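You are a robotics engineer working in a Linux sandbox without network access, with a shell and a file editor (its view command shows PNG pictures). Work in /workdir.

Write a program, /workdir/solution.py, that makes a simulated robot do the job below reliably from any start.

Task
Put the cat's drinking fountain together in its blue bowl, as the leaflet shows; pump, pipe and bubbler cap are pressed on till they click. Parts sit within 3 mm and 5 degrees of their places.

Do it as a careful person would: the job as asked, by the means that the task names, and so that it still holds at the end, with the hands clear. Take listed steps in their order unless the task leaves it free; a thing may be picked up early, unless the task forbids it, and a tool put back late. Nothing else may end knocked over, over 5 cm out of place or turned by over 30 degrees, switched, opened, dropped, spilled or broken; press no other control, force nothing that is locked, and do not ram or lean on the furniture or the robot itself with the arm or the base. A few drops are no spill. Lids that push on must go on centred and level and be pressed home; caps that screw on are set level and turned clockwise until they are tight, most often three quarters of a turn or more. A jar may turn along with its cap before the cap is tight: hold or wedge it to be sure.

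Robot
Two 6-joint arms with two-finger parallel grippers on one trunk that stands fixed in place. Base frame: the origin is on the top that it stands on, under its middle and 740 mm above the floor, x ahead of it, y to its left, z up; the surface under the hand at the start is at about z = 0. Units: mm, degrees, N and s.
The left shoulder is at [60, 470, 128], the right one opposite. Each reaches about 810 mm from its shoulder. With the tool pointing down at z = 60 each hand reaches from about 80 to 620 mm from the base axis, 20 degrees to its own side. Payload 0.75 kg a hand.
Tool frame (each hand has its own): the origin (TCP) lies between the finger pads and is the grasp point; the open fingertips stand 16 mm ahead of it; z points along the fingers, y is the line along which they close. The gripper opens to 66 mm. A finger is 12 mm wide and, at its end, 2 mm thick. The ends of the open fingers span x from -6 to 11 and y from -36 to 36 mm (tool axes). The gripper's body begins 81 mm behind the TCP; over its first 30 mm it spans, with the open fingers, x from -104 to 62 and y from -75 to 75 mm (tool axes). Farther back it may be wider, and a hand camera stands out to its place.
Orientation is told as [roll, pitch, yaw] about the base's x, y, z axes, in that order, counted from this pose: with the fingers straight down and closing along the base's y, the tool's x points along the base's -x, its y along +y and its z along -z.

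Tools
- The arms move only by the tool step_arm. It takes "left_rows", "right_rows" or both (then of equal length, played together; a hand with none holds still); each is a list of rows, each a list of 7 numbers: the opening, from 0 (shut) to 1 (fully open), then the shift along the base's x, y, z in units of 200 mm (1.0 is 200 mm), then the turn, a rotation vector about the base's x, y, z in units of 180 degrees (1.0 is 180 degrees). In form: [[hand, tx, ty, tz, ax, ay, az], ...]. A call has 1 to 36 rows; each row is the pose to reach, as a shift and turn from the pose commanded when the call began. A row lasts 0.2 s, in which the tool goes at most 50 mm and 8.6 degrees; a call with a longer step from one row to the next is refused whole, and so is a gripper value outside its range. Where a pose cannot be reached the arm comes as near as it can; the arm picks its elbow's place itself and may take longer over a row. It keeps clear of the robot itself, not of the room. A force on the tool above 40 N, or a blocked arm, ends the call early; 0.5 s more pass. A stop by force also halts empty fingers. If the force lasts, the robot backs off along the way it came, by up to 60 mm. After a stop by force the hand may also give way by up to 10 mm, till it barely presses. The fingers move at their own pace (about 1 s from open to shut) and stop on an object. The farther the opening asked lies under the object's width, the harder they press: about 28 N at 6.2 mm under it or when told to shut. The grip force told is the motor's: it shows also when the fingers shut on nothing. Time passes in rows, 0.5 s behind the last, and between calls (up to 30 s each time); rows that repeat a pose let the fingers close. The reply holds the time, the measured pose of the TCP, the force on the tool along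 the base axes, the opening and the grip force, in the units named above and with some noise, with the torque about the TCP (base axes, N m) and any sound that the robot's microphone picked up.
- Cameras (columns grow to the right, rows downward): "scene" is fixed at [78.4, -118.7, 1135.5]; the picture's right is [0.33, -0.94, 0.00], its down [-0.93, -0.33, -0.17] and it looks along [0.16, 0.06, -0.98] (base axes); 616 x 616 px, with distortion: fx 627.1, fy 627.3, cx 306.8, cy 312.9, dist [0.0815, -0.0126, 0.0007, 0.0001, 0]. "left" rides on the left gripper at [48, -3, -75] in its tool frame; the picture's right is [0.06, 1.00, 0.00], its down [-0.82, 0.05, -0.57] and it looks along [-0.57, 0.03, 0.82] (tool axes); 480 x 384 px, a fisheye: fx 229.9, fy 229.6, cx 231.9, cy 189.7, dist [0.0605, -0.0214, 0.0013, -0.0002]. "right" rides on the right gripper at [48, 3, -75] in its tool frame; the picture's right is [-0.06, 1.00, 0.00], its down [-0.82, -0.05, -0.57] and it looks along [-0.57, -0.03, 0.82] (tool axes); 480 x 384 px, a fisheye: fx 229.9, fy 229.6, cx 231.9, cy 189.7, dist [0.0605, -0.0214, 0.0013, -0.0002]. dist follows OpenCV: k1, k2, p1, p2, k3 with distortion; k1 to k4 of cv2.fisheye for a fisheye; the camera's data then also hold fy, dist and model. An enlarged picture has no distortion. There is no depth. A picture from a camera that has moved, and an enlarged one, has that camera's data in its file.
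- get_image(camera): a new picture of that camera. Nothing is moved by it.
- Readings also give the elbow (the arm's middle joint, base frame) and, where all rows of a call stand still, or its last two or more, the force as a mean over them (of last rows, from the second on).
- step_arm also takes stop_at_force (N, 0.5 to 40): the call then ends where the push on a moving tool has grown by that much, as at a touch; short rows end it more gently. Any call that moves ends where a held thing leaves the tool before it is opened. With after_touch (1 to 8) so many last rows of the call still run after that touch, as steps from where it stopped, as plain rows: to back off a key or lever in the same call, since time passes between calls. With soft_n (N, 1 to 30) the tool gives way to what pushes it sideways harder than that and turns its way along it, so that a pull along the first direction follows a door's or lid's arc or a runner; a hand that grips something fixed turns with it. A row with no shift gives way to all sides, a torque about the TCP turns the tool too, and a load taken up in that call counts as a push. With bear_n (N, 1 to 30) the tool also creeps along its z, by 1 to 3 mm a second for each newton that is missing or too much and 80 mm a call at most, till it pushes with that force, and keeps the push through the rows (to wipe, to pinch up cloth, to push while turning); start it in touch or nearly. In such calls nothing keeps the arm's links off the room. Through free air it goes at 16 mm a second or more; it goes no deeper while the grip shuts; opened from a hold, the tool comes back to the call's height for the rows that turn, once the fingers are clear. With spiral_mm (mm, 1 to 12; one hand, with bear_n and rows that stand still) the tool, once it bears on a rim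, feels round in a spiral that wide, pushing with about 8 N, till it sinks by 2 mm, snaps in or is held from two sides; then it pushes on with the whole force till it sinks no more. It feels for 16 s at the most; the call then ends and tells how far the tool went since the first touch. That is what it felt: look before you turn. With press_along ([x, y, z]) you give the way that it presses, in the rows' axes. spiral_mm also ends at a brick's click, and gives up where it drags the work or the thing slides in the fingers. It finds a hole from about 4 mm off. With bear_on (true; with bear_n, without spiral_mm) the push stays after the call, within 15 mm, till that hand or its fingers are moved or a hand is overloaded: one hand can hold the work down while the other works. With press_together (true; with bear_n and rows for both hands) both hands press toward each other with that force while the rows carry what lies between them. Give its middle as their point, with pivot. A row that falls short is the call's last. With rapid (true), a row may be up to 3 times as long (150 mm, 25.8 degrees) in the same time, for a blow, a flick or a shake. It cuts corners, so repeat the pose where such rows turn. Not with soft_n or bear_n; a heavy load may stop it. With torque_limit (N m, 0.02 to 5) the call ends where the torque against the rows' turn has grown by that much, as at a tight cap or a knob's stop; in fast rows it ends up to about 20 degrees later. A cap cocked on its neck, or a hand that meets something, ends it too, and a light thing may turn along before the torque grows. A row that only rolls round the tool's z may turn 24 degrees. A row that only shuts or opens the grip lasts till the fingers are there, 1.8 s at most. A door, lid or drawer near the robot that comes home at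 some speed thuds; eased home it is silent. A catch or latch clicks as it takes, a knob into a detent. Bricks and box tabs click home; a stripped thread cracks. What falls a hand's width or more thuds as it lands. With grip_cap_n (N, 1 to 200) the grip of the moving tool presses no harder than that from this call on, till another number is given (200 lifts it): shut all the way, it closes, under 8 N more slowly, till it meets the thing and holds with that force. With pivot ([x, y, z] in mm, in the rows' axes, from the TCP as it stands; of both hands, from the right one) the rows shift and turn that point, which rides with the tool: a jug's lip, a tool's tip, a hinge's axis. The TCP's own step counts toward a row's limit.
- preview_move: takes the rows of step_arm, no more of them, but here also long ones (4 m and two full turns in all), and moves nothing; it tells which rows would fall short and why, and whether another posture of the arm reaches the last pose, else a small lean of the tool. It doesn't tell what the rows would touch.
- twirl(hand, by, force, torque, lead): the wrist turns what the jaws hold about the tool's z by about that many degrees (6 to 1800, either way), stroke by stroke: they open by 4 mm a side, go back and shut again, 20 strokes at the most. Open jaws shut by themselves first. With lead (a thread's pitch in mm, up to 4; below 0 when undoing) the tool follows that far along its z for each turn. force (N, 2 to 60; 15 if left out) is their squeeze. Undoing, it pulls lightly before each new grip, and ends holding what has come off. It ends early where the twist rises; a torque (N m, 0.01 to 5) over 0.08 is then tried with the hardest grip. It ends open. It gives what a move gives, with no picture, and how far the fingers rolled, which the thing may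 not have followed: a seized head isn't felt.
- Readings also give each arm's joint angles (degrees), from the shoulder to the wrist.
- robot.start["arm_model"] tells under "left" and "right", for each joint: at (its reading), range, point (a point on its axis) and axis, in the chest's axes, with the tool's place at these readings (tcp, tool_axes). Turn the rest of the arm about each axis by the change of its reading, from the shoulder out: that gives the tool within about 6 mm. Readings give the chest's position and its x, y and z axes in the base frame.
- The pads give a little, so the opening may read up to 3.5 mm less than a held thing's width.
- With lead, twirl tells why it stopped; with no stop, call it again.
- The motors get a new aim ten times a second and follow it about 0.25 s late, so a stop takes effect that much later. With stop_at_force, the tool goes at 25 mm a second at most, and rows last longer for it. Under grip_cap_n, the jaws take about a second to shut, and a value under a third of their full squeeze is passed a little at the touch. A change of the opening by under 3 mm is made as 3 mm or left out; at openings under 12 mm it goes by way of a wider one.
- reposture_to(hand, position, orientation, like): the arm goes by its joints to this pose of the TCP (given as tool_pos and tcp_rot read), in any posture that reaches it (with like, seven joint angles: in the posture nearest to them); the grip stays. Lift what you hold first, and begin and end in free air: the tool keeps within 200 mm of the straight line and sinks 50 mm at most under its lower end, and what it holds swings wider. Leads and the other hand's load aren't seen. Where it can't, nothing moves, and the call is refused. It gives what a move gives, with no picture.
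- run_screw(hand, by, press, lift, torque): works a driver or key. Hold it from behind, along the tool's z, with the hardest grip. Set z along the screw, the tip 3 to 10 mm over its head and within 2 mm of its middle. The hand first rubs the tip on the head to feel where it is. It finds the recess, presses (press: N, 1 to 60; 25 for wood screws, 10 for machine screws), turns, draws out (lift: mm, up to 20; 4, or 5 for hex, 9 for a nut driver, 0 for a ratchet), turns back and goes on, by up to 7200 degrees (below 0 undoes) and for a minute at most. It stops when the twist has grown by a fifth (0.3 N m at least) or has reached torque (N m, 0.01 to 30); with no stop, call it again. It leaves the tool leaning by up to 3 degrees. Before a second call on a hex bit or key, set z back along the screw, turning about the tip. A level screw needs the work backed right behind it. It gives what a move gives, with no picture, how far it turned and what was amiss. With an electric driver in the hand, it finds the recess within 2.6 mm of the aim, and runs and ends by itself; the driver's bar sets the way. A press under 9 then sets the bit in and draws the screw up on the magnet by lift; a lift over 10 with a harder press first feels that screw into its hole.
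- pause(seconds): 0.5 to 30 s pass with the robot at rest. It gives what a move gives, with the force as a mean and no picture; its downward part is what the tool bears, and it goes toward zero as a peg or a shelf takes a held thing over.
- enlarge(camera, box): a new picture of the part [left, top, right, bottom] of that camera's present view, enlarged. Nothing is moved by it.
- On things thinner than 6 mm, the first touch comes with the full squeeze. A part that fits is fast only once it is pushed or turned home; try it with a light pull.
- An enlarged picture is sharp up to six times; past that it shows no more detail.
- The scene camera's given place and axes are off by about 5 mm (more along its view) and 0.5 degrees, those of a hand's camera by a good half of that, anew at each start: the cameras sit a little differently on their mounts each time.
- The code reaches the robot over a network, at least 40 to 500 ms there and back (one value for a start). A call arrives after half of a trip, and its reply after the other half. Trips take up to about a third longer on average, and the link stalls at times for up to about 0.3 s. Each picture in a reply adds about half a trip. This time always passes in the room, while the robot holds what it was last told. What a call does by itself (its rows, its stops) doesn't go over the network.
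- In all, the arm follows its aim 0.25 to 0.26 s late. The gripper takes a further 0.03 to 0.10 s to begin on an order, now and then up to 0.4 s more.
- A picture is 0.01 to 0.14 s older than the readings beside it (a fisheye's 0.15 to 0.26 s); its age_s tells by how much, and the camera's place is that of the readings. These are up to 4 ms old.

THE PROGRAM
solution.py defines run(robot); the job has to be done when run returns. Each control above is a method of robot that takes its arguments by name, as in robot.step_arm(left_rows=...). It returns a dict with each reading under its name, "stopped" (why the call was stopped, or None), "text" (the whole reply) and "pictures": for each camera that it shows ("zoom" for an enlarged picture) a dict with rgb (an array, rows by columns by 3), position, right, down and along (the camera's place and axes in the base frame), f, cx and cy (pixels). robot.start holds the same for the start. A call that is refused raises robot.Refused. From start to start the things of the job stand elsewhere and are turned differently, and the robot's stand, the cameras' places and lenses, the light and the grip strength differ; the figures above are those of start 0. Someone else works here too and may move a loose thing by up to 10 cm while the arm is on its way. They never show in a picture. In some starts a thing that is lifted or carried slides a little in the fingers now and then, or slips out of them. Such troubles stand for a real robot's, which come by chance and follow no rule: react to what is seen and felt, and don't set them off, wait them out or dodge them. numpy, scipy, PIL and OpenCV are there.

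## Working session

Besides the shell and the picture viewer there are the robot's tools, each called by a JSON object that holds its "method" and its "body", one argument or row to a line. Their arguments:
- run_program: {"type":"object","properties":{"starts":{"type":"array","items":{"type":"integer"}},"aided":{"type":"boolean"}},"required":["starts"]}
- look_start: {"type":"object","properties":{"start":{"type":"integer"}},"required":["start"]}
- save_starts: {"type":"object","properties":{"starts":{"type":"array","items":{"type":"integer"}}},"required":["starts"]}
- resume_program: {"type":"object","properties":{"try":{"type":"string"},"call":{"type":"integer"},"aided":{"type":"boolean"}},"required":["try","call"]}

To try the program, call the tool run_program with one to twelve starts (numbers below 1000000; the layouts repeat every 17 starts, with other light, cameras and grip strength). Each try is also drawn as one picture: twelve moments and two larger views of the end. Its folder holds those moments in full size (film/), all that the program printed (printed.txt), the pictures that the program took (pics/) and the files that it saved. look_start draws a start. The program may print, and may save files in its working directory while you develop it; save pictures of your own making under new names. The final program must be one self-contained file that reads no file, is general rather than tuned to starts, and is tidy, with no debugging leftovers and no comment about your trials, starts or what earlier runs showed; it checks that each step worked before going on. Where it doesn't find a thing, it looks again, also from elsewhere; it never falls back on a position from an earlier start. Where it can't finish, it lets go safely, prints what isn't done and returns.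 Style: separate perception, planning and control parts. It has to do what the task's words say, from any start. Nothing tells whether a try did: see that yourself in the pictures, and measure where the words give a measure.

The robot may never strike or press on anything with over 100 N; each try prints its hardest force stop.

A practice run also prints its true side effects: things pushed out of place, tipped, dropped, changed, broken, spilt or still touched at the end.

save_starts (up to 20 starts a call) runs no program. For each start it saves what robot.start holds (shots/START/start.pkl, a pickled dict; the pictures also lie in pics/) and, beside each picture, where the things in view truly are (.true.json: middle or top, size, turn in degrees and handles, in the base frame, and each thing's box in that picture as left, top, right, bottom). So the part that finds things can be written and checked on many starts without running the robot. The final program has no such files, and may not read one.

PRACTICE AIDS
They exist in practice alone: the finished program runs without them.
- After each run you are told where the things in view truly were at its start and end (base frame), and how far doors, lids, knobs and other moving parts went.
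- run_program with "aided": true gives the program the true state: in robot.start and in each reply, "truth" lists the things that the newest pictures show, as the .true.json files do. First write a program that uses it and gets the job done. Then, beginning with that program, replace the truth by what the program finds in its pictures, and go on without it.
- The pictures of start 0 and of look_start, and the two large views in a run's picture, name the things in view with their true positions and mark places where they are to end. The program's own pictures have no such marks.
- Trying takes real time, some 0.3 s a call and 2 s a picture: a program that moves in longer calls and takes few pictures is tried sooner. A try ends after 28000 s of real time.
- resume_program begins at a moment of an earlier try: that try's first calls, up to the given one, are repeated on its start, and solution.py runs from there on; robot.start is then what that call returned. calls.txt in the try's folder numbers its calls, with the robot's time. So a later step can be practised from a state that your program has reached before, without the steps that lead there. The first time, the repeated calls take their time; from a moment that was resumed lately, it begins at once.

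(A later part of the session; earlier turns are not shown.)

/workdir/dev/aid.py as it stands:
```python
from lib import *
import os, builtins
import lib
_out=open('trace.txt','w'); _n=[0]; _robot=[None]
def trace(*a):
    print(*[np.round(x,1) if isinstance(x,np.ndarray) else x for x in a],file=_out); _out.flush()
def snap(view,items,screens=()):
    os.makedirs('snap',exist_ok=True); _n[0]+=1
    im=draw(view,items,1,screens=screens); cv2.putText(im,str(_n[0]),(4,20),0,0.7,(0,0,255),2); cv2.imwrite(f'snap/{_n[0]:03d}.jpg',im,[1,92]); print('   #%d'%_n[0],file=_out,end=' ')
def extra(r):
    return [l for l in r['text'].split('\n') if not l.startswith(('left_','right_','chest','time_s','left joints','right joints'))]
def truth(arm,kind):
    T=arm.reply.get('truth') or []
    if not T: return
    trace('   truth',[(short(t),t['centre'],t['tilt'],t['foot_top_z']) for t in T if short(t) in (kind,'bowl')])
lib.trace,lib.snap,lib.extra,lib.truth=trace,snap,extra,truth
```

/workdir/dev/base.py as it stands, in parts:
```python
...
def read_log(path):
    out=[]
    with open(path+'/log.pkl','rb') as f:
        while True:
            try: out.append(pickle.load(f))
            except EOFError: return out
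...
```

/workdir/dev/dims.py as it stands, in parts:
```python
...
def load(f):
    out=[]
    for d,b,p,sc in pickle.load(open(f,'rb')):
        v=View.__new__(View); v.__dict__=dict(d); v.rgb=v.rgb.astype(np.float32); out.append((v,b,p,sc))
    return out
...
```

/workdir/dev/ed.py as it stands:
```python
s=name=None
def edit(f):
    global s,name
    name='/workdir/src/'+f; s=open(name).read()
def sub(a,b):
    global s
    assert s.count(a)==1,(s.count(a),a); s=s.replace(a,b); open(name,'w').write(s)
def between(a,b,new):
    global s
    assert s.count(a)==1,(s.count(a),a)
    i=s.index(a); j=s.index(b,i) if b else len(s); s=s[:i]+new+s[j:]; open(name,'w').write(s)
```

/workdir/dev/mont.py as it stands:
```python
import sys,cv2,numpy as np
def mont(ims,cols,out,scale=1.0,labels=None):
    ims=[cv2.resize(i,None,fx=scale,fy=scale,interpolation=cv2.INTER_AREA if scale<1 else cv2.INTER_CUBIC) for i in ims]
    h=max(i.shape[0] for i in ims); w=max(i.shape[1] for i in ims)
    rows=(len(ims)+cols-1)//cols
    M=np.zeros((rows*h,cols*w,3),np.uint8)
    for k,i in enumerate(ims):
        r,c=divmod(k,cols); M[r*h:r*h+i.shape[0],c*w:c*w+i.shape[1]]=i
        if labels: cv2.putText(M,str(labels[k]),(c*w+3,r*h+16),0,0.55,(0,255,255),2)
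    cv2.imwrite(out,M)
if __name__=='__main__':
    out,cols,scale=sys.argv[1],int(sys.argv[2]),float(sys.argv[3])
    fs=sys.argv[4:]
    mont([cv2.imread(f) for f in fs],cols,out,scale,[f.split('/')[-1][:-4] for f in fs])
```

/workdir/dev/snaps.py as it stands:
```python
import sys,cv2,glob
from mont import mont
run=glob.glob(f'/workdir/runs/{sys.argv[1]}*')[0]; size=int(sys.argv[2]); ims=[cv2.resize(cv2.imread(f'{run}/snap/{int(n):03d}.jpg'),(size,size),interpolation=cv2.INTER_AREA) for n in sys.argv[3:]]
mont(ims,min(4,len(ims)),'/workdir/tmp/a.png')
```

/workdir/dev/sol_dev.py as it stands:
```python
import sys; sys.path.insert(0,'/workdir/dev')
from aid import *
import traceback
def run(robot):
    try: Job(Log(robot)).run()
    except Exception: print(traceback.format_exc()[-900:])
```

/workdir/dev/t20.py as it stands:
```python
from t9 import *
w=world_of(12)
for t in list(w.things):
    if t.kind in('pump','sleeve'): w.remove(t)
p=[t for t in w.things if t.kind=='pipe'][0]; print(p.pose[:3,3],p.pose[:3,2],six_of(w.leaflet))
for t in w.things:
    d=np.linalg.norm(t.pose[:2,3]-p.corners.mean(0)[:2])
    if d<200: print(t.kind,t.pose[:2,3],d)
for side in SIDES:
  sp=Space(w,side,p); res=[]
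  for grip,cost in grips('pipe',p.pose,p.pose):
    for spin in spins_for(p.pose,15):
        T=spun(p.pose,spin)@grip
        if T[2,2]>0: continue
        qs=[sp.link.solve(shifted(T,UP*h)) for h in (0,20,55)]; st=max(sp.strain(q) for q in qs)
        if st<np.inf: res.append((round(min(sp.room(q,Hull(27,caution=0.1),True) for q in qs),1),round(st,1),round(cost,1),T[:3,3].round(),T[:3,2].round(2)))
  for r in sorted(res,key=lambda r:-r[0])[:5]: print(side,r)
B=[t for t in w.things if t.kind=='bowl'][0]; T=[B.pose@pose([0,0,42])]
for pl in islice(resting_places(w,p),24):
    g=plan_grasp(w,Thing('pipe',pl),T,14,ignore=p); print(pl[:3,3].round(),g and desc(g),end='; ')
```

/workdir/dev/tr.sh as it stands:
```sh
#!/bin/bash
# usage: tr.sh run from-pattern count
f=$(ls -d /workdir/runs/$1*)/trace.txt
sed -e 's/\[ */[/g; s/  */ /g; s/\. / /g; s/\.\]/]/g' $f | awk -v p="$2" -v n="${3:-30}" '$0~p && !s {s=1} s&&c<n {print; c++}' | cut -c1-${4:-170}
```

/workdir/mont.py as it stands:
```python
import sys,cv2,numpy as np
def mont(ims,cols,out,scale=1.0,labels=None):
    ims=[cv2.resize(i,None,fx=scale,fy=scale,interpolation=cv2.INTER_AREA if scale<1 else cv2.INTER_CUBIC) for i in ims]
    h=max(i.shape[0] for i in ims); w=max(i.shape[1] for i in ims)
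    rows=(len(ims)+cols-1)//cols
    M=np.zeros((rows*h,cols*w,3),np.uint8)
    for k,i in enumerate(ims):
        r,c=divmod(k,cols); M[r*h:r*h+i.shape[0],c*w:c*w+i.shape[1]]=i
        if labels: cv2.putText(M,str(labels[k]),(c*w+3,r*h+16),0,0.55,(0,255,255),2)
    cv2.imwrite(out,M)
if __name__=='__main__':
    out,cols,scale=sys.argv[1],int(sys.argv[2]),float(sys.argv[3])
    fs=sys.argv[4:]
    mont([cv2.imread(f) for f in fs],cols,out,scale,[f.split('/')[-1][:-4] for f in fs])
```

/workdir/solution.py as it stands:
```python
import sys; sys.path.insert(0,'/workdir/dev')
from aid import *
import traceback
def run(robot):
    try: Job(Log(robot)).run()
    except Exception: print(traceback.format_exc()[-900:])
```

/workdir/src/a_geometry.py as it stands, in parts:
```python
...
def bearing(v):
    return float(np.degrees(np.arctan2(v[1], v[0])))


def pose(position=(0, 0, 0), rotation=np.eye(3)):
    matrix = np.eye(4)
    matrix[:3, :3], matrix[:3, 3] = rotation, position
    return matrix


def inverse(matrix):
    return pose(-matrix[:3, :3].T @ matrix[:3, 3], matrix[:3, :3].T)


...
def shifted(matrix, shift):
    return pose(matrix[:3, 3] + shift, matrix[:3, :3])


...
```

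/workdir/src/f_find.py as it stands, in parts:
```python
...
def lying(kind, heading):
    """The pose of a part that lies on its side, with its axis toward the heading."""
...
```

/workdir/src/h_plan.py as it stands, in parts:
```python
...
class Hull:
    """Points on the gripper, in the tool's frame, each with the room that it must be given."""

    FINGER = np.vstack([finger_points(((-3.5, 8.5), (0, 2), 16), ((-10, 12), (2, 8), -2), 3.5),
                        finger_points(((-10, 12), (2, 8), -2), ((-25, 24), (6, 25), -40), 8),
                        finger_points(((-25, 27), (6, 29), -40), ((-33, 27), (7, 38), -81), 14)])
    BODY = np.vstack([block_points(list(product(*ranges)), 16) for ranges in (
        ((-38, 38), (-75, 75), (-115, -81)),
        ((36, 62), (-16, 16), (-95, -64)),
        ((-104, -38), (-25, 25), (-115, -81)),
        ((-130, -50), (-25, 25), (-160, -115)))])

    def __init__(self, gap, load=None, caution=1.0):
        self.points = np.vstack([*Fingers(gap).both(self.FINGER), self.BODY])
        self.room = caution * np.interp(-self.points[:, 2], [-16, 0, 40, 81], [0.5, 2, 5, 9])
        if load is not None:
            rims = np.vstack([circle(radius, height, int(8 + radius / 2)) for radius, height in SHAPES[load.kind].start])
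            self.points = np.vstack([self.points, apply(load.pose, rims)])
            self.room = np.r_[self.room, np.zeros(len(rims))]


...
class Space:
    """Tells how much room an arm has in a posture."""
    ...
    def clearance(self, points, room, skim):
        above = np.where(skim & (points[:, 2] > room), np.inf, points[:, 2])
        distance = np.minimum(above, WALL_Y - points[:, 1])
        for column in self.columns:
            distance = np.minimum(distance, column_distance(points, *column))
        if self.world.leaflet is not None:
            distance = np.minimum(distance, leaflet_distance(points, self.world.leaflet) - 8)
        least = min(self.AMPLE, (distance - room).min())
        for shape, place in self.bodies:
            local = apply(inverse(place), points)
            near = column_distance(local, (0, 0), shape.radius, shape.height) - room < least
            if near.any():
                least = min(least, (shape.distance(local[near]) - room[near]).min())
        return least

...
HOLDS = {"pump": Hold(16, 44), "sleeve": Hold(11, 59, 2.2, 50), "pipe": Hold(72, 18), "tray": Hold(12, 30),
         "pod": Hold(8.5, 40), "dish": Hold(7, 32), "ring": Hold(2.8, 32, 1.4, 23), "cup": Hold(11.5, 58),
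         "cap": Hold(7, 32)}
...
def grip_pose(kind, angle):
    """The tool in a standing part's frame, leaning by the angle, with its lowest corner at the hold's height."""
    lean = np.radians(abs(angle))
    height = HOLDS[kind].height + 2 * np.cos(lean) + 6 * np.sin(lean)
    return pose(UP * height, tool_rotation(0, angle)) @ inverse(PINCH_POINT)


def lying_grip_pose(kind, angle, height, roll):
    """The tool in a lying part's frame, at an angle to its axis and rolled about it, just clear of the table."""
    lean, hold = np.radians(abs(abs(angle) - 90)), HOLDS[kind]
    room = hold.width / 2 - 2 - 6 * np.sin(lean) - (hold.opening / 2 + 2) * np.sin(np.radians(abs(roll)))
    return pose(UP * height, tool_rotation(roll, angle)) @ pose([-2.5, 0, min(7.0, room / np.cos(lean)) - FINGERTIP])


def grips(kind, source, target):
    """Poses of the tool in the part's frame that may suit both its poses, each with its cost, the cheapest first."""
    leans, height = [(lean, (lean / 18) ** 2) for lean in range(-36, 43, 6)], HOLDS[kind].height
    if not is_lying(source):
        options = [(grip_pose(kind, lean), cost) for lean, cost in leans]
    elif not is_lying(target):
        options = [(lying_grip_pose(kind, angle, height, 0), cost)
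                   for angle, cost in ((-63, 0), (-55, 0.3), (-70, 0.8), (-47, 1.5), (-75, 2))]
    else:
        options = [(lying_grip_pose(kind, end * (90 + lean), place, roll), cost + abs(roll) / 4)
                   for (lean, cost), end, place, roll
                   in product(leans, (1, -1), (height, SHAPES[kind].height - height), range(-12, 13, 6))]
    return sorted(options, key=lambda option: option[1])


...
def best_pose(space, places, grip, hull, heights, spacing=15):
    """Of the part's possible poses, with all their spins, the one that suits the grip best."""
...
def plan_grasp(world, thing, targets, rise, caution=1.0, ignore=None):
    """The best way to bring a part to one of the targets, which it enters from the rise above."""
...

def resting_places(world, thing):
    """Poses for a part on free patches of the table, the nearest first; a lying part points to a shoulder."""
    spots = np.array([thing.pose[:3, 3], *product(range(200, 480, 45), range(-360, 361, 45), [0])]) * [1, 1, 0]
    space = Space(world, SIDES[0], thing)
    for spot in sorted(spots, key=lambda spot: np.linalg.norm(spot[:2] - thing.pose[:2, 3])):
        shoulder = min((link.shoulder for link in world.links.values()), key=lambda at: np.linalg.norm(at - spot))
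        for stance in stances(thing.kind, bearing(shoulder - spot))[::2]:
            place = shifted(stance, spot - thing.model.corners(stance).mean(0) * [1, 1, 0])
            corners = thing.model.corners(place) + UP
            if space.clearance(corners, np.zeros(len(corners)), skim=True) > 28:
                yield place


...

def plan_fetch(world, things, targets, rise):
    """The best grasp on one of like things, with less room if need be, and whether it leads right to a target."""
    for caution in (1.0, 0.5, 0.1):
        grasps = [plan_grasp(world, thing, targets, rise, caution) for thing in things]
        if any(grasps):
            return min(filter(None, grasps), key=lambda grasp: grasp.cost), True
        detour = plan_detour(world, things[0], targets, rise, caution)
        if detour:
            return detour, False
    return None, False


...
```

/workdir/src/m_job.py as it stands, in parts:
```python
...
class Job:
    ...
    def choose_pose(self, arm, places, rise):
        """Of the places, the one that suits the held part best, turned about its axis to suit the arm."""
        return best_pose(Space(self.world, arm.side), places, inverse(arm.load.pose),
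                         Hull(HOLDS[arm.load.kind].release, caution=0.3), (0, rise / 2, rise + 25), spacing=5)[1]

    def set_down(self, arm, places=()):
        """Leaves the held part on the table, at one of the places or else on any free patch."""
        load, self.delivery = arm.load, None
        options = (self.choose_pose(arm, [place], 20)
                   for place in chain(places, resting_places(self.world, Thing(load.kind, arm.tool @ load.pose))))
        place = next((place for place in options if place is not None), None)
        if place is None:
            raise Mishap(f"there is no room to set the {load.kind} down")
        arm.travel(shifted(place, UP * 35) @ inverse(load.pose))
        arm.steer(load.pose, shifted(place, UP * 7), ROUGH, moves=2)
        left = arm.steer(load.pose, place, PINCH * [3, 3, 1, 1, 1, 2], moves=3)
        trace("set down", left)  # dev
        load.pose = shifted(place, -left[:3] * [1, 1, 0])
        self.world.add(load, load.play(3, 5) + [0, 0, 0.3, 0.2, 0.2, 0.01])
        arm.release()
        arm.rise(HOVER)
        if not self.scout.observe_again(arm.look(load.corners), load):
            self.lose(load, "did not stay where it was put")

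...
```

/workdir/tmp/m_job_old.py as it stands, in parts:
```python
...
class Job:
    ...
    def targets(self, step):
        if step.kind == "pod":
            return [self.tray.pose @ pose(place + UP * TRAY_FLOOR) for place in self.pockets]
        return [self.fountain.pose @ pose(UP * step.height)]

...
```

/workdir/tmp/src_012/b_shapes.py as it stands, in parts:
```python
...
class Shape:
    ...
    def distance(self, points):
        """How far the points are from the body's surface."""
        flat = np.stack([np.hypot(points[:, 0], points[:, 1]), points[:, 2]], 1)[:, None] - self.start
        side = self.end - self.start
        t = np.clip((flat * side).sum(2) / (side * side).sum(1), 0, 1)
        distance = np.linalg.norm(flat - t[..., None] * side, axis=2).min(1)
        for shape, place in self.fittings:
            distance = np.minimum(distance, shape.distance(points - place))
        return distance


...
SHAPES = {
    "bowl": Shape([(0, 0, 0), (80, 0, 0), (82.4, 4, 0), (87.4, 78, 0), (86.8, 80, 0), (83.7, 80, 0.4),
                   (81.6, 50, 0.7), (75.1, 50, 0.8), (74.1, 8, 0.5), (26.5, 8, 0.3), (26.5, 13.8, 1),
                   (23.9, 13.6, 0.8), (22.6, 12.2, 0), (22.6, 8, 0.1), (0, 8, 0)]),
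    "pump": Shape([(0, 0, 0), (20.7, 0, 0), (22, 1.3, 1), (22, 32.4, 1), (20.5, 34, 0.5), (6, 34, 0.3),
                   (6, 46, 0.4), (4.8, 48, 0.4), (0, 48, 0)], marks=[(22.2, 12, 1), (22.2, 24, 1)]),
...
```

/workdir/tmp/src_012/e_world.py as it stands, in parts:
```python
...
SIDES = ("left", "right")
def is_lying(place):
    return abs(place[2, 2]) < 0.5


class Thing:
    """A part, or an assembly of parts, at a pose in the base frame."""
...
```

```bash
cd /workdir/dev; export OMP_NUM_THREADS=1; python - <<'EOF'
from ed import *
edit('b_shapes.py')
sub('''        """How far the points are from the body's surface."""''','''        """How far the points are outside the body; negative inside."""''')
sub('''        distance = np.linalg.norm(flat - t[..., None] * side, axis=2).min(1)
''','''        distance = np.linalg.norm(flat - t[..., None] * side, axis=2).min(1)
        level = (flat[..., 1] < 0) != (flat[..., 1] < side[:, 1])
        beyond = (flat[..., 0] * side[:, 1] - flat[..., 1] * side[:, 0]) * side[:, 1] < 0
        distance *= 1 - (level & beyond).sum(1) % 2 * 2
''')
edit('h_plan.py')
sub("((-25, 24), (6, 25), -40), 8)","((-25, 24), (6, 25), -40), 6)")
sub("((-33, 27), (7, 38), -81), 14)","((-33, 27), (7, 38), -81), 7)")
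sub('''    leans, height = [(lean, (lean / 18) ** 2) for lean in range(-36, 43, 6)], HOLDS[kind].height
    if not is_lying(source):
        options = [(grip_pose(kind, lean), cost) for lean, cost in leans]
''','''    height = HOLDS[kind].height
    if not is_lying(source):
        options = [(grip_pose(kind, lean), (lean / 18) ** 2) for lean in range(-36, 43, 6)]
''')
between("        options = [(lying_grip_pose(kind, end *","    return sorted(options",'''        places = height, SHAPES[kind].height - height
        options = [(lying_grip_pose(kind, end * (90 + lean), place, roll), abs(lean) / 18 + abs(roll) / 4)
                   for lean, end, place, roll in product(range(-54, 55, 9), (1, -1), places, range(-12, 13, 6))]
''')
between('def resting_places','def plan_fetch','''def resting_places(world, thing, standing):
    """Poses for a part on free patches of the table, the nearest first; a lying part points to a shoulder."""
    spots = np.array([thing.pose[:3, 3], *product(range(200, 480, 45), range(-360, 361, 45), [0])]) * [1, 1, 0]
    space = Space(world, SIDES[0], thing)
    for spot in sorted(spots, key=lambda spot: np.linalg.norm(spot[:2] - thing.pose[:2, 3])):
        shoulder = min((link.shoulder for link in world.links.values()), key=lambda at: np.linalg.norm(at - spot))
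        stance = pose() if standing else lying(thing.kind, bearing(shoulder - spot))
        place = shifted(stance, spot - thing.model.corners(stance).mean(0) * [1, 1, 0])
        corners = thing.model.corners(place) + UP
        if space.clearance(corners, np.zeros(len(corners)), skim=True) > 28:
            yield place


def plan_detour(world, thing, targets, rise, caution):
    """A way to put a part down elsewhere, so that it can then be brought to one of the targets."""
    def leads_on(place):
        onward = plan_grasp(world, Thing(thing.kind, place), targets, rise, ignore=thing)
        return onward and onward.cost < 4

    for standing in [False] * is_lying(thing.pose) + [True]:
        places = list(islice(filter(leads_on, islice(resting_places(world, thing, standing), 30)), 5))
        grasp = places and plan_grasp(world, thing, places, 20, caution)
        if grasp:
            return grasp
    return None


''')
sub("(1.0, 0.5, 0.1)","(1.0, 0.6, 0.25)")
edit('e_world.py')
sub("return abs(place[2, 2]) < 0.5","return bool(abs(place[2, 2]) < 0.5)")
edit('m_job.py')
between('''        return best_pose(Space(self.world, arm.side), places''','    def set_down','''        space, grip, heights = Space(self.world, arm.side), inverse(arm.load.pose), (0, rise / 2, rise + 25)
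        for caution in (1.0, 0.6, 0.25):
            hull = Hull(HOLDS[arm.load.kind].release, caution=caution)
            place = best_pose(space, places, grip, hull, heights, spacing=15 if caution == 1 else 5)[1]
            if place is not None:
                return place
        return None

''')
sub('''        options = (self.choose_pose(arm, [place], 20)
                   for place in chain(places, resting_places(self.world, Thing(load.kind, arm.tool @ load.pose))))
''','''        thing = Thing(load.kind, arm.tool @ load.pose)
        patches = resting_places(self.world, thing, standing=not is_lying(load.pose) and not is_lying(thing.pose))
        options = (self.choose_pose(arm, [place], 20) for place in chain(places, patches))
''')
sub("standing=not is_lying(load.pose) and not is_lying(thing.pose))","standing=not is_lying(thing.pose))")
EOF
python - <<'EOF'
from lib import *
print(SHAPES['bowl'].distance(np.array([[85,0,70],[80,0,70],[90,0,70],[0,0,4],[0,0,10],[0,0,-1],[78,0,30.]])))
print(len(Hull(30).points))
EOF
sed -i 's/caution=0.1/caution=0.6/; /^B=/,$d' t20.py; python t20.py
(python t9.py 0 0 > ../tmp/p0.txt 2>&1; python t9.py 2 100 > ../tmp/p2.txt 2>&1) &  (python t9.py 1 100 > ../tmp/p1.txt 2>&1; python t9.py 3 100 > ../tmp/p3.txt 2>&1); wait; tail -n 20 ../tmp/p[0-3].txt
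```

```text
[-1.86  2.99  3.13 -0.    2.    1.   -3.38]
1848
[431.22 -18.97  11.97] [ 0.02  1.   -0.03] [475.56 -67.63   0.     0.     0.    -2.  ]
bowl [305.  30.] 127.58023520523116
pod [ 338. -117.] 162.90493553076445
pipe [431.22 -18.97] 35.14107995505896
left (np.float64(-1.8), np.float64(0.0), 6.0, array([430.,  66.,  21.]), array([ 0.11, -0.83, -0.55]))
left (np.float64(-2.7), np.float64(0.0), 3.5, array([432.,  63.,  19.]), array([ 0.07, -0.62, -0.78]))
left (np.float64(-3.8), np.float64(0.0), 1.5, array([433.,  56.,  20.]), array([-0.01, -0.48, -0.87]))
left (np.float64(-4.1), np.float64(2.3), 1.5, array([434.,  51.,  20.]), array([-0.11, -0.03, -0.99]))
left (np.float64(-4.2), np.float64(1.8), 1.5, array([434.,  56.,  20.]), array([-0.11, -0.03, -0.99]))
right (np.float64(-3.2), np.float64(0.0), 3.5, array([430., -11.,  21.]), array([ 0.09,  0.56, -0.82]))
right (np.float64(-3.6), np.float64(0.6), 5.5, array([429., -14.,  22.]), array([ 0.16,  0.68, -0.72]))
right (np.float64(-3.8), np.float64(0.0), 1.5, array([431.,  -3.,  23.]), array([ 0.01,  0.42, -0.91]))
right (np.float64(-3.8), np.float64(0.6), 5.5, array([429., -10.,  25.]), array([ 0.16,  0.68, -0.72]))
right (np.float64(-4.8), np.float64(0.0), 1.5, array([431.,  -8.,  20.]), array([ 0.01,  0.42, -0.91]))
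==> ../tmp/p0.txt <==
1 pipe [367. -83.] gap25 detour r99:5 (1s) 7s 
4 pipe [476. 461.] gap30 detour l90:0 (0s) 5s 
12 pipe [431. -19.] gap27 NONE (4s) 9s 
13 pipe [461. 300.] gap28 detour l99:1 (0s) 6s 
15 pipe [268. 228.] gap30 detour l108:3 (0s) 8s 
16 pipe [569. 397.] gap30 detour l90:0 (0s) 5s 

==> ../tmp/p1.txt <==
8 pipe l55:7 7s 
9 pipe [519. 417.] gap30 detour l90:1 (0s) 9s 
11 pipe [362.  62.] gap19 detour l45:18 (4s) 11s 
12 pipe [426. -67.] gap30 detour r99:2 (0s) 7s 
15 pipe [242. 262.] gap18 detour l108:3 (0s) | cap r36:7 8s 
16 pipe [612. 431.] gap30 detour l90:0 (0s) 6s 

==> ../tmp/p2.txt <==
7 pipe [457. -17.] gap30 detour r117:2 (0s) 4s 
10 pipe [142.  50.] gap24 detour r108:11 (1s) 7s 
11 pipe [382.  23.] gap22 detour r117:3 (0s) 7s 
12 pipe [407. -94.] gap19 detour r99:1 (0s) 5s 
15 pipe [187. 206.] gap30 detour l99:4 (1s) 6s 
16 cap r18:7 7s 

==> ../tmp/p3.txt <==
7 pipe [484.  67.] gap16 detour l90:3 (0s) 4s 
9 pipe [387. 348.] gap30 detour l108:3 (1s) 8s 
10 pipe [146.  73.] gap30 detour l90:3 (1s) 7s 
12 pipe [424. -64.] gap29 detour r99:3 (0s) 4s 
15 pipe [210. 206.] gap30 detour l90:5 (1s) 7s 
```

```bash
cd /workdir/dev; export OMP_NUM_THREADS=1; python - <<'EOF'
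from ed import *
edit('h_plan.py')
sub("self.world.leaflet) - 8)","self.world.leaflet) - np.clip(room, 2, 8))")
EOF
sed -i 's/caution=0.6/caution=0.25/' t20.py; python t20.py;  python t9.py 0 0
```

```text
[431.22 -18.97  11.97] [ 0.02  1.   -0.03] [475.56 -67.63   0.     0.     0.    -2.  ]
bowl [305.  30.] 127.58023520523116
pod [ 338. -117.] 162.90493553076445
pipe [431.22 -18.97] 35.14107995505896
left (np.float64(2.9), np.float64(0.0), 4.0, array([431.,  62.,  21.]), array([ 0.06, -0.73, -0.68]))
left (np.float64(1.8), np.float64(0.3), 2.0, array([434.,  58.,  20.]), array([-0.11, -0.19, -0.98]))
left (np.float64(1.8), np.float64(0.0), 6.0, array([430.,  66.,  21.]), array([ 0.11, -0.83, -0.55]))
left (np.float64(1.6), np.float64(0.5), 2.0, array([434.,  53.,  21.]), array([-0.11, -0.19, -0.98]))
left (np.float64(1.0), np.float64(0.0), 4.5, array([432.,  64.,  20.]), array([ 0.05, -0.83, -0.56]))
right (np.float64(2.2), np.float64(0.2), 6.0, array([429., -13.,  24.]), array([ 0.14,  0.79, -0.6 ]))
right (np.float64(2.1), np.float64(0.0), 4.0, array([430.,  -9.,  24.]), array([ 0.09,  0.68, -0.73]))
right (np.float64(0.2), np.float64(0.0), 4.0, array([430., -13.,  20.]), array([ 0.09,  0.68, -0.73]))
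right (np.float64(-0.2), np.float64(2.0), 2.5, array([433.,  -2.,  24.]), array([-0.09,  0.28, -0.96]))
right (np.float64(-0.3), np.float64(0.0), 1.5, array([431.,  -8.,  20.]), array([ 0.01,  0.42, -0.91]))
1 pipe [367. -83.] gap25 detour r99:5 (1s) 5s 
4 pipe [476. 461.] gap30 detour l90:0 (0s) 5s 
13 pipe [461. 300.] gap30 detour l99:1 (0s) 6s 
15 pipe [268. 228.] gap30 detour l108:3 (0s) 6s 
16 pipe [569. 397.] gap30 detour l90:0 (0s) 4s 
```

```bash
cd /workdir/dev; python - <<'EOF'
from ed import *
edit('h_plan.py')
sub("(1.0, 0.6, 0.25)","(1.0, 0.6, 0.25, 0.05)")
EOF
python -c "from lib import *"; cp sol_dev.py ../solution.py
```

```text
(no output)
```

{"method": "run_program", "body": {
  "starts": [44,45,46,47,48,49,50,52],
  "aided": true
}}

```text
start 44: the program ran to its end; ended at 387 s after 251 calls; force stops 0; side effects: fountain dish is still touched; picture: runs/015_start44/film.png
truly, at the start (base frame, mm): fountain bowl middle [255.0, -20.0, 40.0], turned -90.0 degrees; foam sleeve middle [95.0, 78.0, 13.0], turned 167.0 degrees; filter tray middle [206.0, 298.0, 12.0], turned -115.0 degrees; filter pod middle [124.0, -183.0, 9.0], turned 42.0 degrees; filter pod middle [340.0, 131.0, 9.0], turned -2.0 degrees; filter pod middle [111.0, -57.0, 9.0], turned -154.0 degrees; drinking dish middle [226.0, -383.0, 10.0], turned 179.0 degrees; seal ring middle [382.0, -23.0, 5.0], turned 42.0 degrees; spill cup middle [395.0, -427.0, 10.0], turned 100.0 degrees; water pump middle [463.0, 351.0, 24.0], turned -50.0 degrees; riser pipe middle [219.0, 135.0, 11.0], turned 27.0 degrees; bubbler cap middle [238.0, -239.0, 12.0], turned 16.0 degrees; leaflet middle [543.0, 18.0, 133.0], turned -89.0 degrees
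truly, at the end (base frame, mm): fountain bowl middle [255.0, -20.0, 40.0], turned -90.0 degrees; filter tray middle [255.0, -20.0, 62.0], turned -120.0 degrees; filter pod middle [255.0, -66.0, 62.0], turned 43.0 degrees; filter pod middle [215.0, 3.0, 62.0], turned -3.0 degrees; filter pod middle [296.0, 2.0, 62.0], turned 98.0 degrees; drinking dish middle [220.0, -386.0, 185.0], turned 170.0 degrees; seal ring middle [382.0, -23.0, 5.0], turned 42.0 degrees; spill cup middle [395.0, -427.0, 10.0], turned 100.0 degrees; water pump middle [255.0, -20.0, 32.0], turned -66.0 degrees; riser pipe middle [255.0, -20.0, 87.0], turned 25.0 degrees; bubbler cap middle [238.0, -239.0, 12.0], turned 16.0 degrees
Looking again: the arm was stopped on its way.
Looking again: the arm was stopped on its way.
Looking again: the arm was stopped on its way.
Looking again: the arm was stopped on its way.
Looking again: the arm was stopped on its way.
Looking again: the arm was stopped on its way.
Looking again: the arm was stopped on its way.
Stopping: the arm was stopped on its way. Not done: dish, ring, cup, cap.
Looking again: there is no room to set the dish down.
Looking again: there is no room to set the dish down.
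Looking again: there is no room to set the dish down.
Looking again: there is no room to set the dish down.
Looking again: there is no room to set the dish down.
Looking again: there is no room to set the dish down.
Looking again: there is no room to set the dish down.
The hands could not be taken clear: there is no room to set the dish down.

start 45: the program ran to its end; ended at 514 s after 353 calls; force stops 0; side effects: none; picture: runs/015_start45/film.png
truly, at the start (base frame, mm): fountain bowl middle [248.0, 80.0, 40.0], turned -90.0 degrees; foam sleeve middle [52.0, 156.0, 13.0], turned 2.0 degrees; filter tray middle [313.0, 421.0, 12.0], turned -103.0 degrees; filter pod middle [100.0, 58.0, 9.0], turned -88.0 degrees; filter pod middle [267.0, -61.0, 9.0], turned -20.0 degrees; filter pod middle [529.0, -201.0, 9.0], turned -45.0 degrees; drinking dish middle [133.0, -230.0, 10.0], turned 134.0 degrees; seal ring middle [303.0, 247.0, 5.0], turned 124.0 degrees; spill cup middle [382.0, -175.0, 10.0], turned -82.0 degrees; water pump middle [185.0, 223.0, 24.0], turned 135.0 degrees; riser pipe middle [404.0, 101.0, 11.0], turned 105.0 degrees; bubbler cap middle [453.0, -195.0, 12.0], turned 22.0 degrees; leaflet middle [553.0, 72.0, 133.0], turned -92.0 degrees
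truly, at the end (base frame, mm): fountain bowl middle [248.0, 80.0, 40.0], turned -90.0 degrees; filter tray middle [248.0, 79.0, 62.0], turned -152.0 degrees; filter pod middle [222.0, 40.0, 62.0], turned -21.0 degrees; drinking dish middle [248.0, 79.0, 85.0], turned 178.0 degrees; seal ring middle [249.0, 79.0, 100.0], turned 104.0 degrees; spill cup middle [248.0, 79.0, 115.0], turned -57.0 degrees; water pump middle [248.0, 80.0, 32.0], turned 135.0 degrees; riser pipe middle [248.0, 80.0, 87.0], turned 28.0 degrees; bubbler cap middle [248.0, 80.0, 134.0], turned 95.0 degrees
The fountain is put together.

start 46: the program ran to its end; ended at 220 s after 132 calls; force stops 0; side effects: none; picture: runs/015_start46/film.png
truly, at the start (base frame, mm): fountain bowl middle [305.0, 30.0, 40.0], turned -90.0 degrees; foam sleeve middle [183.0, 185.0, 13.0], turned 93.0 degrees; filter tray middle [343.0, 338.0, 12.0], turned 81.0 degrees; filter pod middle [175.0, -163.0, 9.0], turned -111.0 degrees; filter pod middle [268.0, -166.0, 9.0], turned -87.0 degrees; filter pod middle [338.0, -117.0, 9.0], turned 119.0 degrees; drinking dish middle [236.0, -328.0, 10.0], turned -163.0 degrees; seal ring middle [487.0, 258.0, 5.0], turned -88.0 degrees; spill cup middle [424.0, -421.0, 10.0], turned 112.0 degrees; water pump middle [111.0, 51.0, 24.0], turned -94.0 degrees; riser pipe middle [432.0, 26.0, 11.0], turned 89.0 degrees; bubbler cap middle [412.0, -327.0, 12.0], turned -125.0 degrees; leaflet middle [572.0, -71.0, 133.0], turned -92.0 degrees
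truly, at the end (base frame, mm): fountain bowl middle [335.0, 65.0, 40.0], turned -100.0 degrees; foam sleeve middle [335.0, 64.0, 27.0], turned 98.0 degrees; filter tray middle [343.0, 338.0, 12.0], turned 81.0 degrees; filter pod middle [175.0, -163.0, 9.0], turned -111.0 degrees; filter pod middle [268.0, -166.0, 9.0], turned -87.0 degrees; filter pod middle [338.0, -117.0, 9.0], turned 119.0 degrees; drinking dish middle [236.0, -328.0, 10.0], turned -163.0 degrees; seal ring middle [487.0, 258.0, 5.0], turned -88.0 degrees; spill cup middle [424.0, -421.0, 10.0], turned 112.0 degrees; water pump middle [335.0, 65.0, 32.0], turned -143.0 degrees; riser pipe middle [472.0, 24.0, 11.0], turned -7.0 degrees; bubbler cap middle [412.0, -327.0, 12.0], turned -125.0 degrees
Looking again: the pipe is not where it was.
Stopping: the pipe cannot be taken up as it lies. Not done: pipe, tray, pod, pod, pod, dish, ring, cup, cap.

start 47: the program ran to its end; ended at 585 s after 384 calls; force stops 0; side effects: none; picture: runs/015_start47/film.png
truly, at the start (base frame, mm): fountain bowl middle [360.0, -11.0, 40.0], turned -94.0 degrees; foam sleeve middle [261.0, 185.0, 13.0], turned -126.0 degrees; filter tray middle [207.0, 350.0, 12.0], turned -89.0 degrees; filter pod middle [202.0, 47.0, 9.0], turned 77.0 degrees; filter pod middle [169.0, -81.0, 9.0], turned 138.0 degrees; filter pod middle [481.0, -381.0, 9.0], turned -86.0 degrees; drinking dish middle [286.0, -290.0, 10.0], turned -112.0 degrees; seal ring middle [357.0, 145.0, 5.0], turned -21.0 degrees; spill cup middle [451.0, -230.0, 10.0], turned -85.0 degrees; water pump middle [117.0, -5.0, 24.0], turned 67.0 degrees; riser pipe middle [459.0, 255.0, 11.0], turned -93.0 degrees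; bubbler cap middle [563.0, -251.0, 12.0], turned 113.0 degrees; leaflet middle [595.0, 29.0, 133.0], turned -91.0 degrees
truly, at the end (base frame, mm): fountain bowl middle [361.0, -11.0, 40.0], turned -94.0 degrees; foam sleeve middle [360.0, -11.0, 27.0], turned -114.0 degrees; filter tray middle [361.0, -12.0, 62.0], turned -74.0 degrees; filter pod middle [316.0, -24.0, 62.0], turned 49.0 degrees; drinking dish middle [361.0, -12.0, 85.0], turned -97.0 degrees; seal ring middle [361.0, -11.0, 100.0], turned -8.0 degrees; spill cup middle [361.0, -11.0, 115.0], turned -55.0 degrees; riser pipe middle [361.0, -11.0, 87.0], turned -178.0 degrees; bubbler cap middle [361.0, -11.0, 134.0], turned 116.0 degrees
Looking again: the tray cannot be put in as it is held.
The fountain is put together.

start 48: the program ran to its end; ended at 563 s after 394 calls; force stops 0; side effects: none; picture: runs/015_start48/film.png
truly, at the start (base frame, mm): fountain bowl middle [305.0, 80.0, 40.0], turned -90.0 degrees; foam sleeve middle [408.0, 223.0, 13.0], turned -172.0 degrees; filter tray middle [264.0, 389.0, 12.0], turned 153.0 degrees; filter pod middle [236.0, -52.0, 9.0], turned 20.0 degrees; filter pod middle [128.0, 99.0, 9.0], turned 86.0 degrees; filter pod middle [448.0, -286.0, 9.0], turned 104.0 degrees; drinking dish middle [272.0, -317.0, 10.0], turned 35.0 degrees; seal ring middle [407.0, 410.0, 5.0], turned -99.0 degrees; spill cup middle [388.0, -118.0, 10.0], turned -83.0 degrees; water pump middle [128.0, 183.0, 24.0], turned 43.0 degrees; riser pipe middle [222.0, 205.0, 11.0], turned -179.0 degrees; bubbler cap middle [452.0, -212.0, 12.0], turned -153.0 degrees; leaflet middle [572.0, 165.0, 133.0], turned -89.0 degrees
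truly, at the end (base frame, mm): fountain bowl middle [305.0, 80.0, 40.0], turned -90.0 degrees; drinking dish middle [306.0, 80.0, 85.0], turned 19.0 degrees; seal ring middle [305.0, 80.0, 100.0], turned -131.0 degrees; spill cup middle [306.0, 80.0, 115.0], turned -54.0 degrees; riser pipe middle [305.0, 80.0, 87.0], turned 47.0 degrees; bubbler cap middle [305.0, 80.0, 134.0], turned -151.0 degrees; leaflet middle [572.0, 165.0, 133.0], turned -89.0 degrees
Looking again: the pipe left the fingers.
Looking again: the pipe left the fingers.
Looking again: the ring is not where it was.
The fountain is put together.

start 49: the program ran to its end; ended at 579 s after 417 calls; force stops 0; side effects: none; picture: runs/015_start49/film.png
truly, at the start (base frame, mm): fountain bowl middle [347.0, 24.0, 40.0], turned -93.0 degrees; foam sleeve middle [188.0, 158.0, 13.0], turned 169.0 degrees; filter tray middle [225.0, 362.0, 12.0], turned 102.0 degrees; filter pod middle [204.0, 74.0, 9.0], turned 160.0 degrees; filter pod middle [103.0, 74.0, 9.0], turned -43.0 degrees; filter pod middle [363.0, -177.0, 9.0], turned 180.0 degrees; drinking dish middle [118.0, -179.0, 10.0], turned -169.0 degrees; seal ring middle [374.0, 200.0, 5.0], turned -35.0 degrees; spill cup middle [494.0, -345.0, 10.0], turned -99.0 degrees; water pump middle [433.0, 321.0, 24.0], turned 61.0 degrees; riser pipe middle [291.0, 189.0, 11.0], turned -59.0 degrees; bubbler cap middle [419.0, -126.0, 12.0], turned -106.0 degrees; leaflet middle [624.0, 74.0, 133.0], turned -104.0 degrees
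truly, at the end (base frame, mm): fountain bowl middle [347.0, 24.0, 40.0], turned -93.0 degrees; foam sleeve middle [348.0, 24.0, 27.0], turned 164.0 degrees; filter tray middle [348.0, 24.0, 62.0], turned 76.0 degrees; filter pod middle [394.0, 11.0, 62.0], turned 104.0 degrees; filter pod middle [336.0, 69.0, 62.0], turned -1.0 degrees; filter pod middle [315.0, -10.0, 62.0], turned -162.0 degrees; drinking dish middle [347.0, 24.0, 85.0], turned -154.0 degrees; seal ring middle [347.0, 24.0, 100.0], turned -46.0 degrees; spill cup middle [347.0, 23.0, 115.0], turned -53.0 degrees; water pump middle [347.0, 24.0, 32.0], turned 13.0 degrees; riser pipe middle [347.0, 24.0, 87.0], turned 61.0 degrees; bubbler cap middle [347.0, 24.0, 134.0], turned -90.0 degrees
Looking again: the sleeve left the fingers.
The fountain is put together.

start 50: the program ran to its end; ended at 591 s after 394 calls; force stops 0; side effects: none; picture: runs/015_start50/film.png
truly, at the start (base frame, mm): fountain bowl middle [319.0, 40.0, 40.0], turned -97.0 degrees; foam sleeve middle [137.0, 26.0, 13.0], turned 72.0 degrees; filter tray middle [311.0, 438.0, 12.0], turned -118.0 degrees; filter pod middle [244.0, -108.0, 9.0], turned -10.0 degrees; filter pod middle [189.0, 279.0, 9.0], turned -148.0 degrees; filter pod middle [311.0, -109.0, 9.0], turned -63.0 degrees; drinking dish middle [308.0, -259.0, 10.0], turned 2.0 degrees; seal ring middle [378.0, 272.0, 5.0], turned 6.0 degrees; spill cup middle [497.0, -272.0, 10.0], turned 15.0 degrees; water pump middle [258.0, 239.0, 24.0], turned -78.0 degrees; riser pipe middle [543.0, 361.0, 11.0], turned -126.0 degrees; bubbler cap middle [402.0, -121.0, 12.0], turned 111.0 degrees; leaflet middle [574.0, 52.0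, 133.0], turned -91.0 degrees
truly, at the end (base frame, mm): fountain bowl middle [319.0, 40.0, 40.0], turned -97.0 degrees; drinking dish middle [319.0, 41.0, 85.0], turned -12.0 degrees; seal ring middle [318.0, 42.0, 130.0], turned -11.0 degrees; spill cup middle [497.0, -272.0, 10.0], turned 15.0 degrees; riser pipe middle [319.0, 40.0, 87.0], turned -163.0 degrees; bubbler cap middle [402.0, -121.0, 12.0], turned 111.0 degrees
Looking again: the ring is not home.
Looking again: the ring is not where it was.
Stopping: the ring is nowhere to be seen. Not done: ring, cup, cap.

start 52: the program ran to its end; ended at 550 s after 380 calls; force stops 0; side effects: none; picture: runs/015_start52/film.png
truly, at the start (base frame, mm): fountain bowl middle [300.0, 40.0, 40.0], turned -93.0 degrees; foam sleeve middle [320.0, 181.0, 13.0], turned -88.0 degrees; filter tray middle [235.0, 433.0, 12.0], turned 2.0 degrees; filter pod middle [141.0, -203.0, 9.0], turned 109.0 degrees; filter pod middle [151.0, -1.0, 9.0], turned 177.0 degrees; filter pod middle [452.0, -130.0, 9.0], turned 114.0 degrees; drinking dish middle [332.0, -289.0, 10.0], turned -93.0 degrees; seal ring middle [444.0, 87.0, 5.0], turned 54.0 degrees; spill cup middle [482.0, -378.0, 10.0], turned 9.0 degrees; water pump middle [219.0, 257.0, 24.0], turned -1.0 degrees; riser pipe middle [322.0, -79.0, 11.0], turned 175.0 degrees; bubbler cap middle [463.0, -257.0, 12.0], turned 73.0 degrees; leaflet middle [617.0, 4.0, 133.0], turned -97.0 degrees
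truly, at the end (base frame, mm): fountain bowl middle [300.0, 40.0, 40.0], turned -93.0 degrees; foam sleeve middle [300.0, 39.0, 27.0], turned -73.0 degrees; filter tray middle [301.0, 40.0, 62.0], turned 60.0 degrees; filter pod middle [342.0, 18.0, 62.0], turned -165.0 degrees; drinking dish middle [301.0, 40.0, 85.0], turned -17.0 degrees; seal ring middle [300.0, 39.0, 100.0], turned 115.0 degrees; spill cup middle [301.0, 40.0, 115.0], turned 54.0 degrees; water pump middle [300.0, 40.0, 32.0], turned 1.0 degrees; riser pipe middle [300.0, 40.0, 87.0], turned -58.0 degrees; bubbler cap middle [300.0, 40.0, 134.0], turned 107.0 degrees
The fountain is put together.
```

```bash
cd /workdir; dev/tr.sh 015_start44 '===== dish' 20 190; echo; dev/tr.sh 015_start46 '===== pipe' 30 130; echo;  dev/tr.sh 015_start50 '===== ring' 32 150
```

```text
===== dish right 6 0.1 334.0
travel left 2 [0.1 1 0.6 -0.3 0.2 0.6]
travel right 2 [-0.9 2 -0.6 0.2 -0.1 0.9]
 #120 fit dish 0.77 484 [-0.7 0 0.2 0 0.1 0 ] [230.6 -383.2 0.2]
at 14 [0 -0.6 0.8 0.2 -0.1 -0.6]
 #121 fit dish 0.73 422 [0.3 0.3 0 0 0 0 ] [231.1 -382.9 0 ]
at 0 [-0.8 -0.7 -0.6 1 -1.5 -0.5]
gap 31.2 24.2
 #122 load dish 0.76 0.76 1 399 [3.7 1.8 0.6 9.9 -16.7 0.1] 31.2
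 !! left stopped in row 10 (left hand): the arm was blocked (upper arm on something outside); the commanded pose is now the measured one None 65.5
travel left 2 [-80 -63.5 12.7 -9.4 -4.6 -19.1]
MISHAP ('the arm was stopped on its way', None)
 !! left stopped in row 3 (left hand): the arm was blocked (upper arm on something outside); the commanded pose is now the measured one None 65.5
travel left 2 [-73.7 -54.7 13.2 -8.4 -3.8 -16.8]
MISHAP ('the arm was stopped on its way', None)
 !! left stopped in row 3 (left hand): the arm was blocked (upper arm on something outside); the commanded pose is now the measured one None 65.5
travel left 2 [-76.7 -51.6 14.3 -7.1 -3.1 -17.1]
MISHAP ('the arm was stopped on its way', None)
 !! left stopped in row 3 (left hand): the arm was blocked (upper arm on something outside); the commanded pose is now the measured one None 65.5
travel left 2 [-77.6 -47.4 15.3 -6.1 -2.6 -16.5]

===== pipe left -55 2.8 127.9
travel left 3 [16.3 13.1 -5.8 0.5 -1 1.5]
 #73 fit pipe 0.78 291 [-0.8 0 1.7 0.3 -0 -0.3] [435.8 -20.4 13.9]
at 14 [-20.7 -2.4 -16.1 1.4 1.9 -1.2]
 #74 fit pipe 0.16 299 [-4.9 1.7 0.6 -0.2 -0.1 -1.8] [431.3 -19.2 12.8]
 #75 fit pipe 0.17 311 [-4.7 7.8 0.5 -0.1 -0 -2.3] [431.4 -13.1 12.8]
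MISHAP ('the pipe is not where it was', array([436.16, -20.92, 12.29]))
travel left 2 [-16 -15.7 -0.5 -1.3 0.2 -1.8]
travel right 2 [-2.2 -0.9 -0.6 -0.2 -0.1 0.2]
 #76 fit bowl 0.16 493 [1.8 -1.9 -0.5 -0.2 -0.1 0 ] [311.8 27 -0.5]
 #77 fit ring 0.75 67 [2.5 3 -3.9 -0.4 0.3 -0 ] [493.1 260 -3.9]
travel right 2 [1.1 -1.6 0.2 0 0 -0.5]
travel left 2 [0.1 0.3 0.5 -0.3 0.2 -0.5]
 #78 fit bowl 0.17 459 [0.6 0.3 0.5 -0 0 -0 ] [310.6 29.3 0.4]
 #79 fit pod 0.70 58 [-2.3 -0.9 0 0.1 -0.5 -0.1] [271.9 -169.6 -0 ]
 #80 fit pod 0.75 53 [-2.9 -3.6 -4.3 0.3 -0.4 -0 ] [177.6 -168.9 -4.3]
 #81 fit pod 0.73 62 [-0.8 -1 -0.9 0.4 -0.6 -0 ] [343.4 -119.4 -0.9]
travel left 2 [-0.6 -0.1 -0.7 -0 0.2 0.8]
travel right 2 [-1 1.3 1 -0.1 -0.2 0.4]
 #82 fit bowl 0.19 473 [-0 3.1 1.3 0.1 0.2 -0.2] [310.8 32.8 1.2]
 #83 fit ring 0.65 68 [3.5 7.3 -5.8 -0.5 0.6 -0 ] [494.2 265.1 -5.8]
travel right 2 [0.3 -1.7 -1.4 0 0.4 -0.5]
travel left 2 [-0.7 -0.3 0.4 -0.2 0 -0.8]
 #84 fit bowl 0.18 471 [-0.9 0.3 -1.4 0.1 0 -0 ] [310.1 30.2 -1.4]
 #85 fit pod 0.71 57 [0.2 -2.4 -3.5 0.2 0.3 0 ] [274.4 -170.4 -3.5]
 #86 fit pod 0.74 52 [-1.5 -3.2 -3.5 0.3 0.2 0 ] [179 -168.3 -3.5]
 #87 fit pod 0.72 53 [0.1 -1.9 -2.5 0.3 -0.1 0 ] [344.1 -120.3 -2.5]
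travel left 2 [1.4 -0 0.7 0.2 0 0.8]
travel right 2 [0.1 2.1 0.5 0.2 -0.3 0.4]
 #88 fit bowl 0.23 316 [0.3 1.4 1.1 0.1 0 -0 ] [311 31 1.1]

===== ring left 6 0.6 390.0
travel right 2 [2.6 -0.6 1 -0.3 0 -0.9]
travel left 2 [1.8 2.1 0.9 0.1 -0.2 -0.1]
 #149 fit ring 0.53 654 [0.2 0.2 0.4 -0.2 -0.6 0 ] [378.3 271.1 0.4]
at 14 [-0.5 -0.6 0.9 0.1 -0.4 -0.2]
 #150 fit ring 0.50 758 [-0.1 -0.5 0.3 -0.2 -0.2 0 ] [378.2 270.6 0.3]
at 0 [-0.7 -0.9 -0.5 -0.4 -1.1 0.3]
pinch 30.6 30.8 0.5
pinch 30.04 30.2 1.5
gap 30.2 1.5
 #151 load ring 0.33 0.34 1 666 [1.7 -0.5 -2 -1.3 -1.1 -0 ] 30.2
travel left 3 [-0 -2.7 -0 0.1 0.3 -0.1]
 #152 load ring 0.62 0.62 1 256 [-0.1 0 0.2 -0.7 -0.3 0 ] 30.2
 #153 fit bowl 0.69 468 [0.1 -0.1 0.6 0 -0.2 -0 ] [318.3 38.6 0.8]
 #154 load ring 0.62 0.62 1 223 [0.1 0 -0 -0.1 0.2 0 ] 30.4
 #155 fit bowl 0.71 465 [-0.3 0.8 -0.3 0 0 0 ] [317.8 39.3 -0.1]
aligned [-0.1 -0.4 -0.2 -0.7 -1 -0.5]
 truth [('bowl', [319.0, 40.0, 40.0], 0, [0.0, 80.0]), ('ring', [318.0, 42.0, 143.0], 3, [137.0, 150.0])]
entered [0.6 -1.4 -3.6 -1.5 -1.6 -1.7] [-0.6, -1.6, 2.4] 30.2
tamped [-2.1 4.1 -30.3 3 1 -0.3] 23.4 [-1.6, 2.8, 28.9]
travel left 2 [-0.2 1.3 -4.7 0.3 -0.1 -0.3]
 #156 fit bowl 0.65 749 [-0.4 -0.3 0.2 -0.1 0 -0 ] [317.4 39 0.4]
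 #157 inspect ['0.30', '0.42', '0.44'] 186 [-1.1 0.9 32.9 -1.6 -2.9 0 ]
 truth [('bowl', [319.0, 40.0, 40.0], 0, [0.0, 80.0]), ('ring', [318.0, 42.0, 130.0], 26, [116.0, 145.0])]
MISHAP ('the ring is not home', None)
===== ring left 6 0.6 437.4
travel left 2 [0.1 -1.6 1.7 0.2 -0.1 -0.3]
 #158 fit ring 0.51 581 [1.4 -0.8 -2.3 -12.5 -8.9 -0.1] [317.9 39.2 125.8]
at 14 [-0.5 -0.1 0.5 -0.4 0 -0 ]
 #159 fit ring 0.40 695 [0.1 -0.8 -0.9 -4.7 -1.8 -0.6] [317.5 38.8 125.6]
 #160 fit ring 0.34 696 [-0.1 -0.2 -0.7 -1.1 -0.7 -0 ] [317.3 39.4 125.9]
MISHAP ('the ring is not where it was', array([317.38, 39.6 , 126.55]))
```

```bash
cd /workdir/dev; python snaps.py 015_start50 380 154 157 158 159; cp ../tmp/a.png ../tmp/b.png; python snaps.py 015_start46 380 73 74 76 88; python -c "
import cv2,numpy as np
cv2.imwrite('../tmp/a.png',np.vstack([cv2.imread('../tmp/b.png'),cv2.imread('../tmp/a.png')]))"; ls ../runs/015_start44/film; python - <<'EOF'
from lib import *
L=read_log('/workdir/runs/015_start44')
for e in L:
    if e[2]['stopped']: print(e[2]['left_joint angles'],e[2]['left_elbow'],e[2]['left_tool_pos'],e[2]['left_tcp_rot']); break
print(L[0][2]['arm_model']['left']['point'][1])
EOF
```

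```text
00_0s.png
01_24s.png
02_44s.png
03_71s.png
04_90s.png
05_119s.png
06_142s.png
07_178s.png
08_212s.png
09_270s.png
10_317s.png
11_387s.png
[49.7, -30.7, 0.0, 114.8, -0.4, 65.0, 4.5] [-6.0, 547.9, 415.8] [254.6, 242.6, 276.1] [-2.2, -30.9, -44.7]
[60.0, 470.0, 0.0]
```

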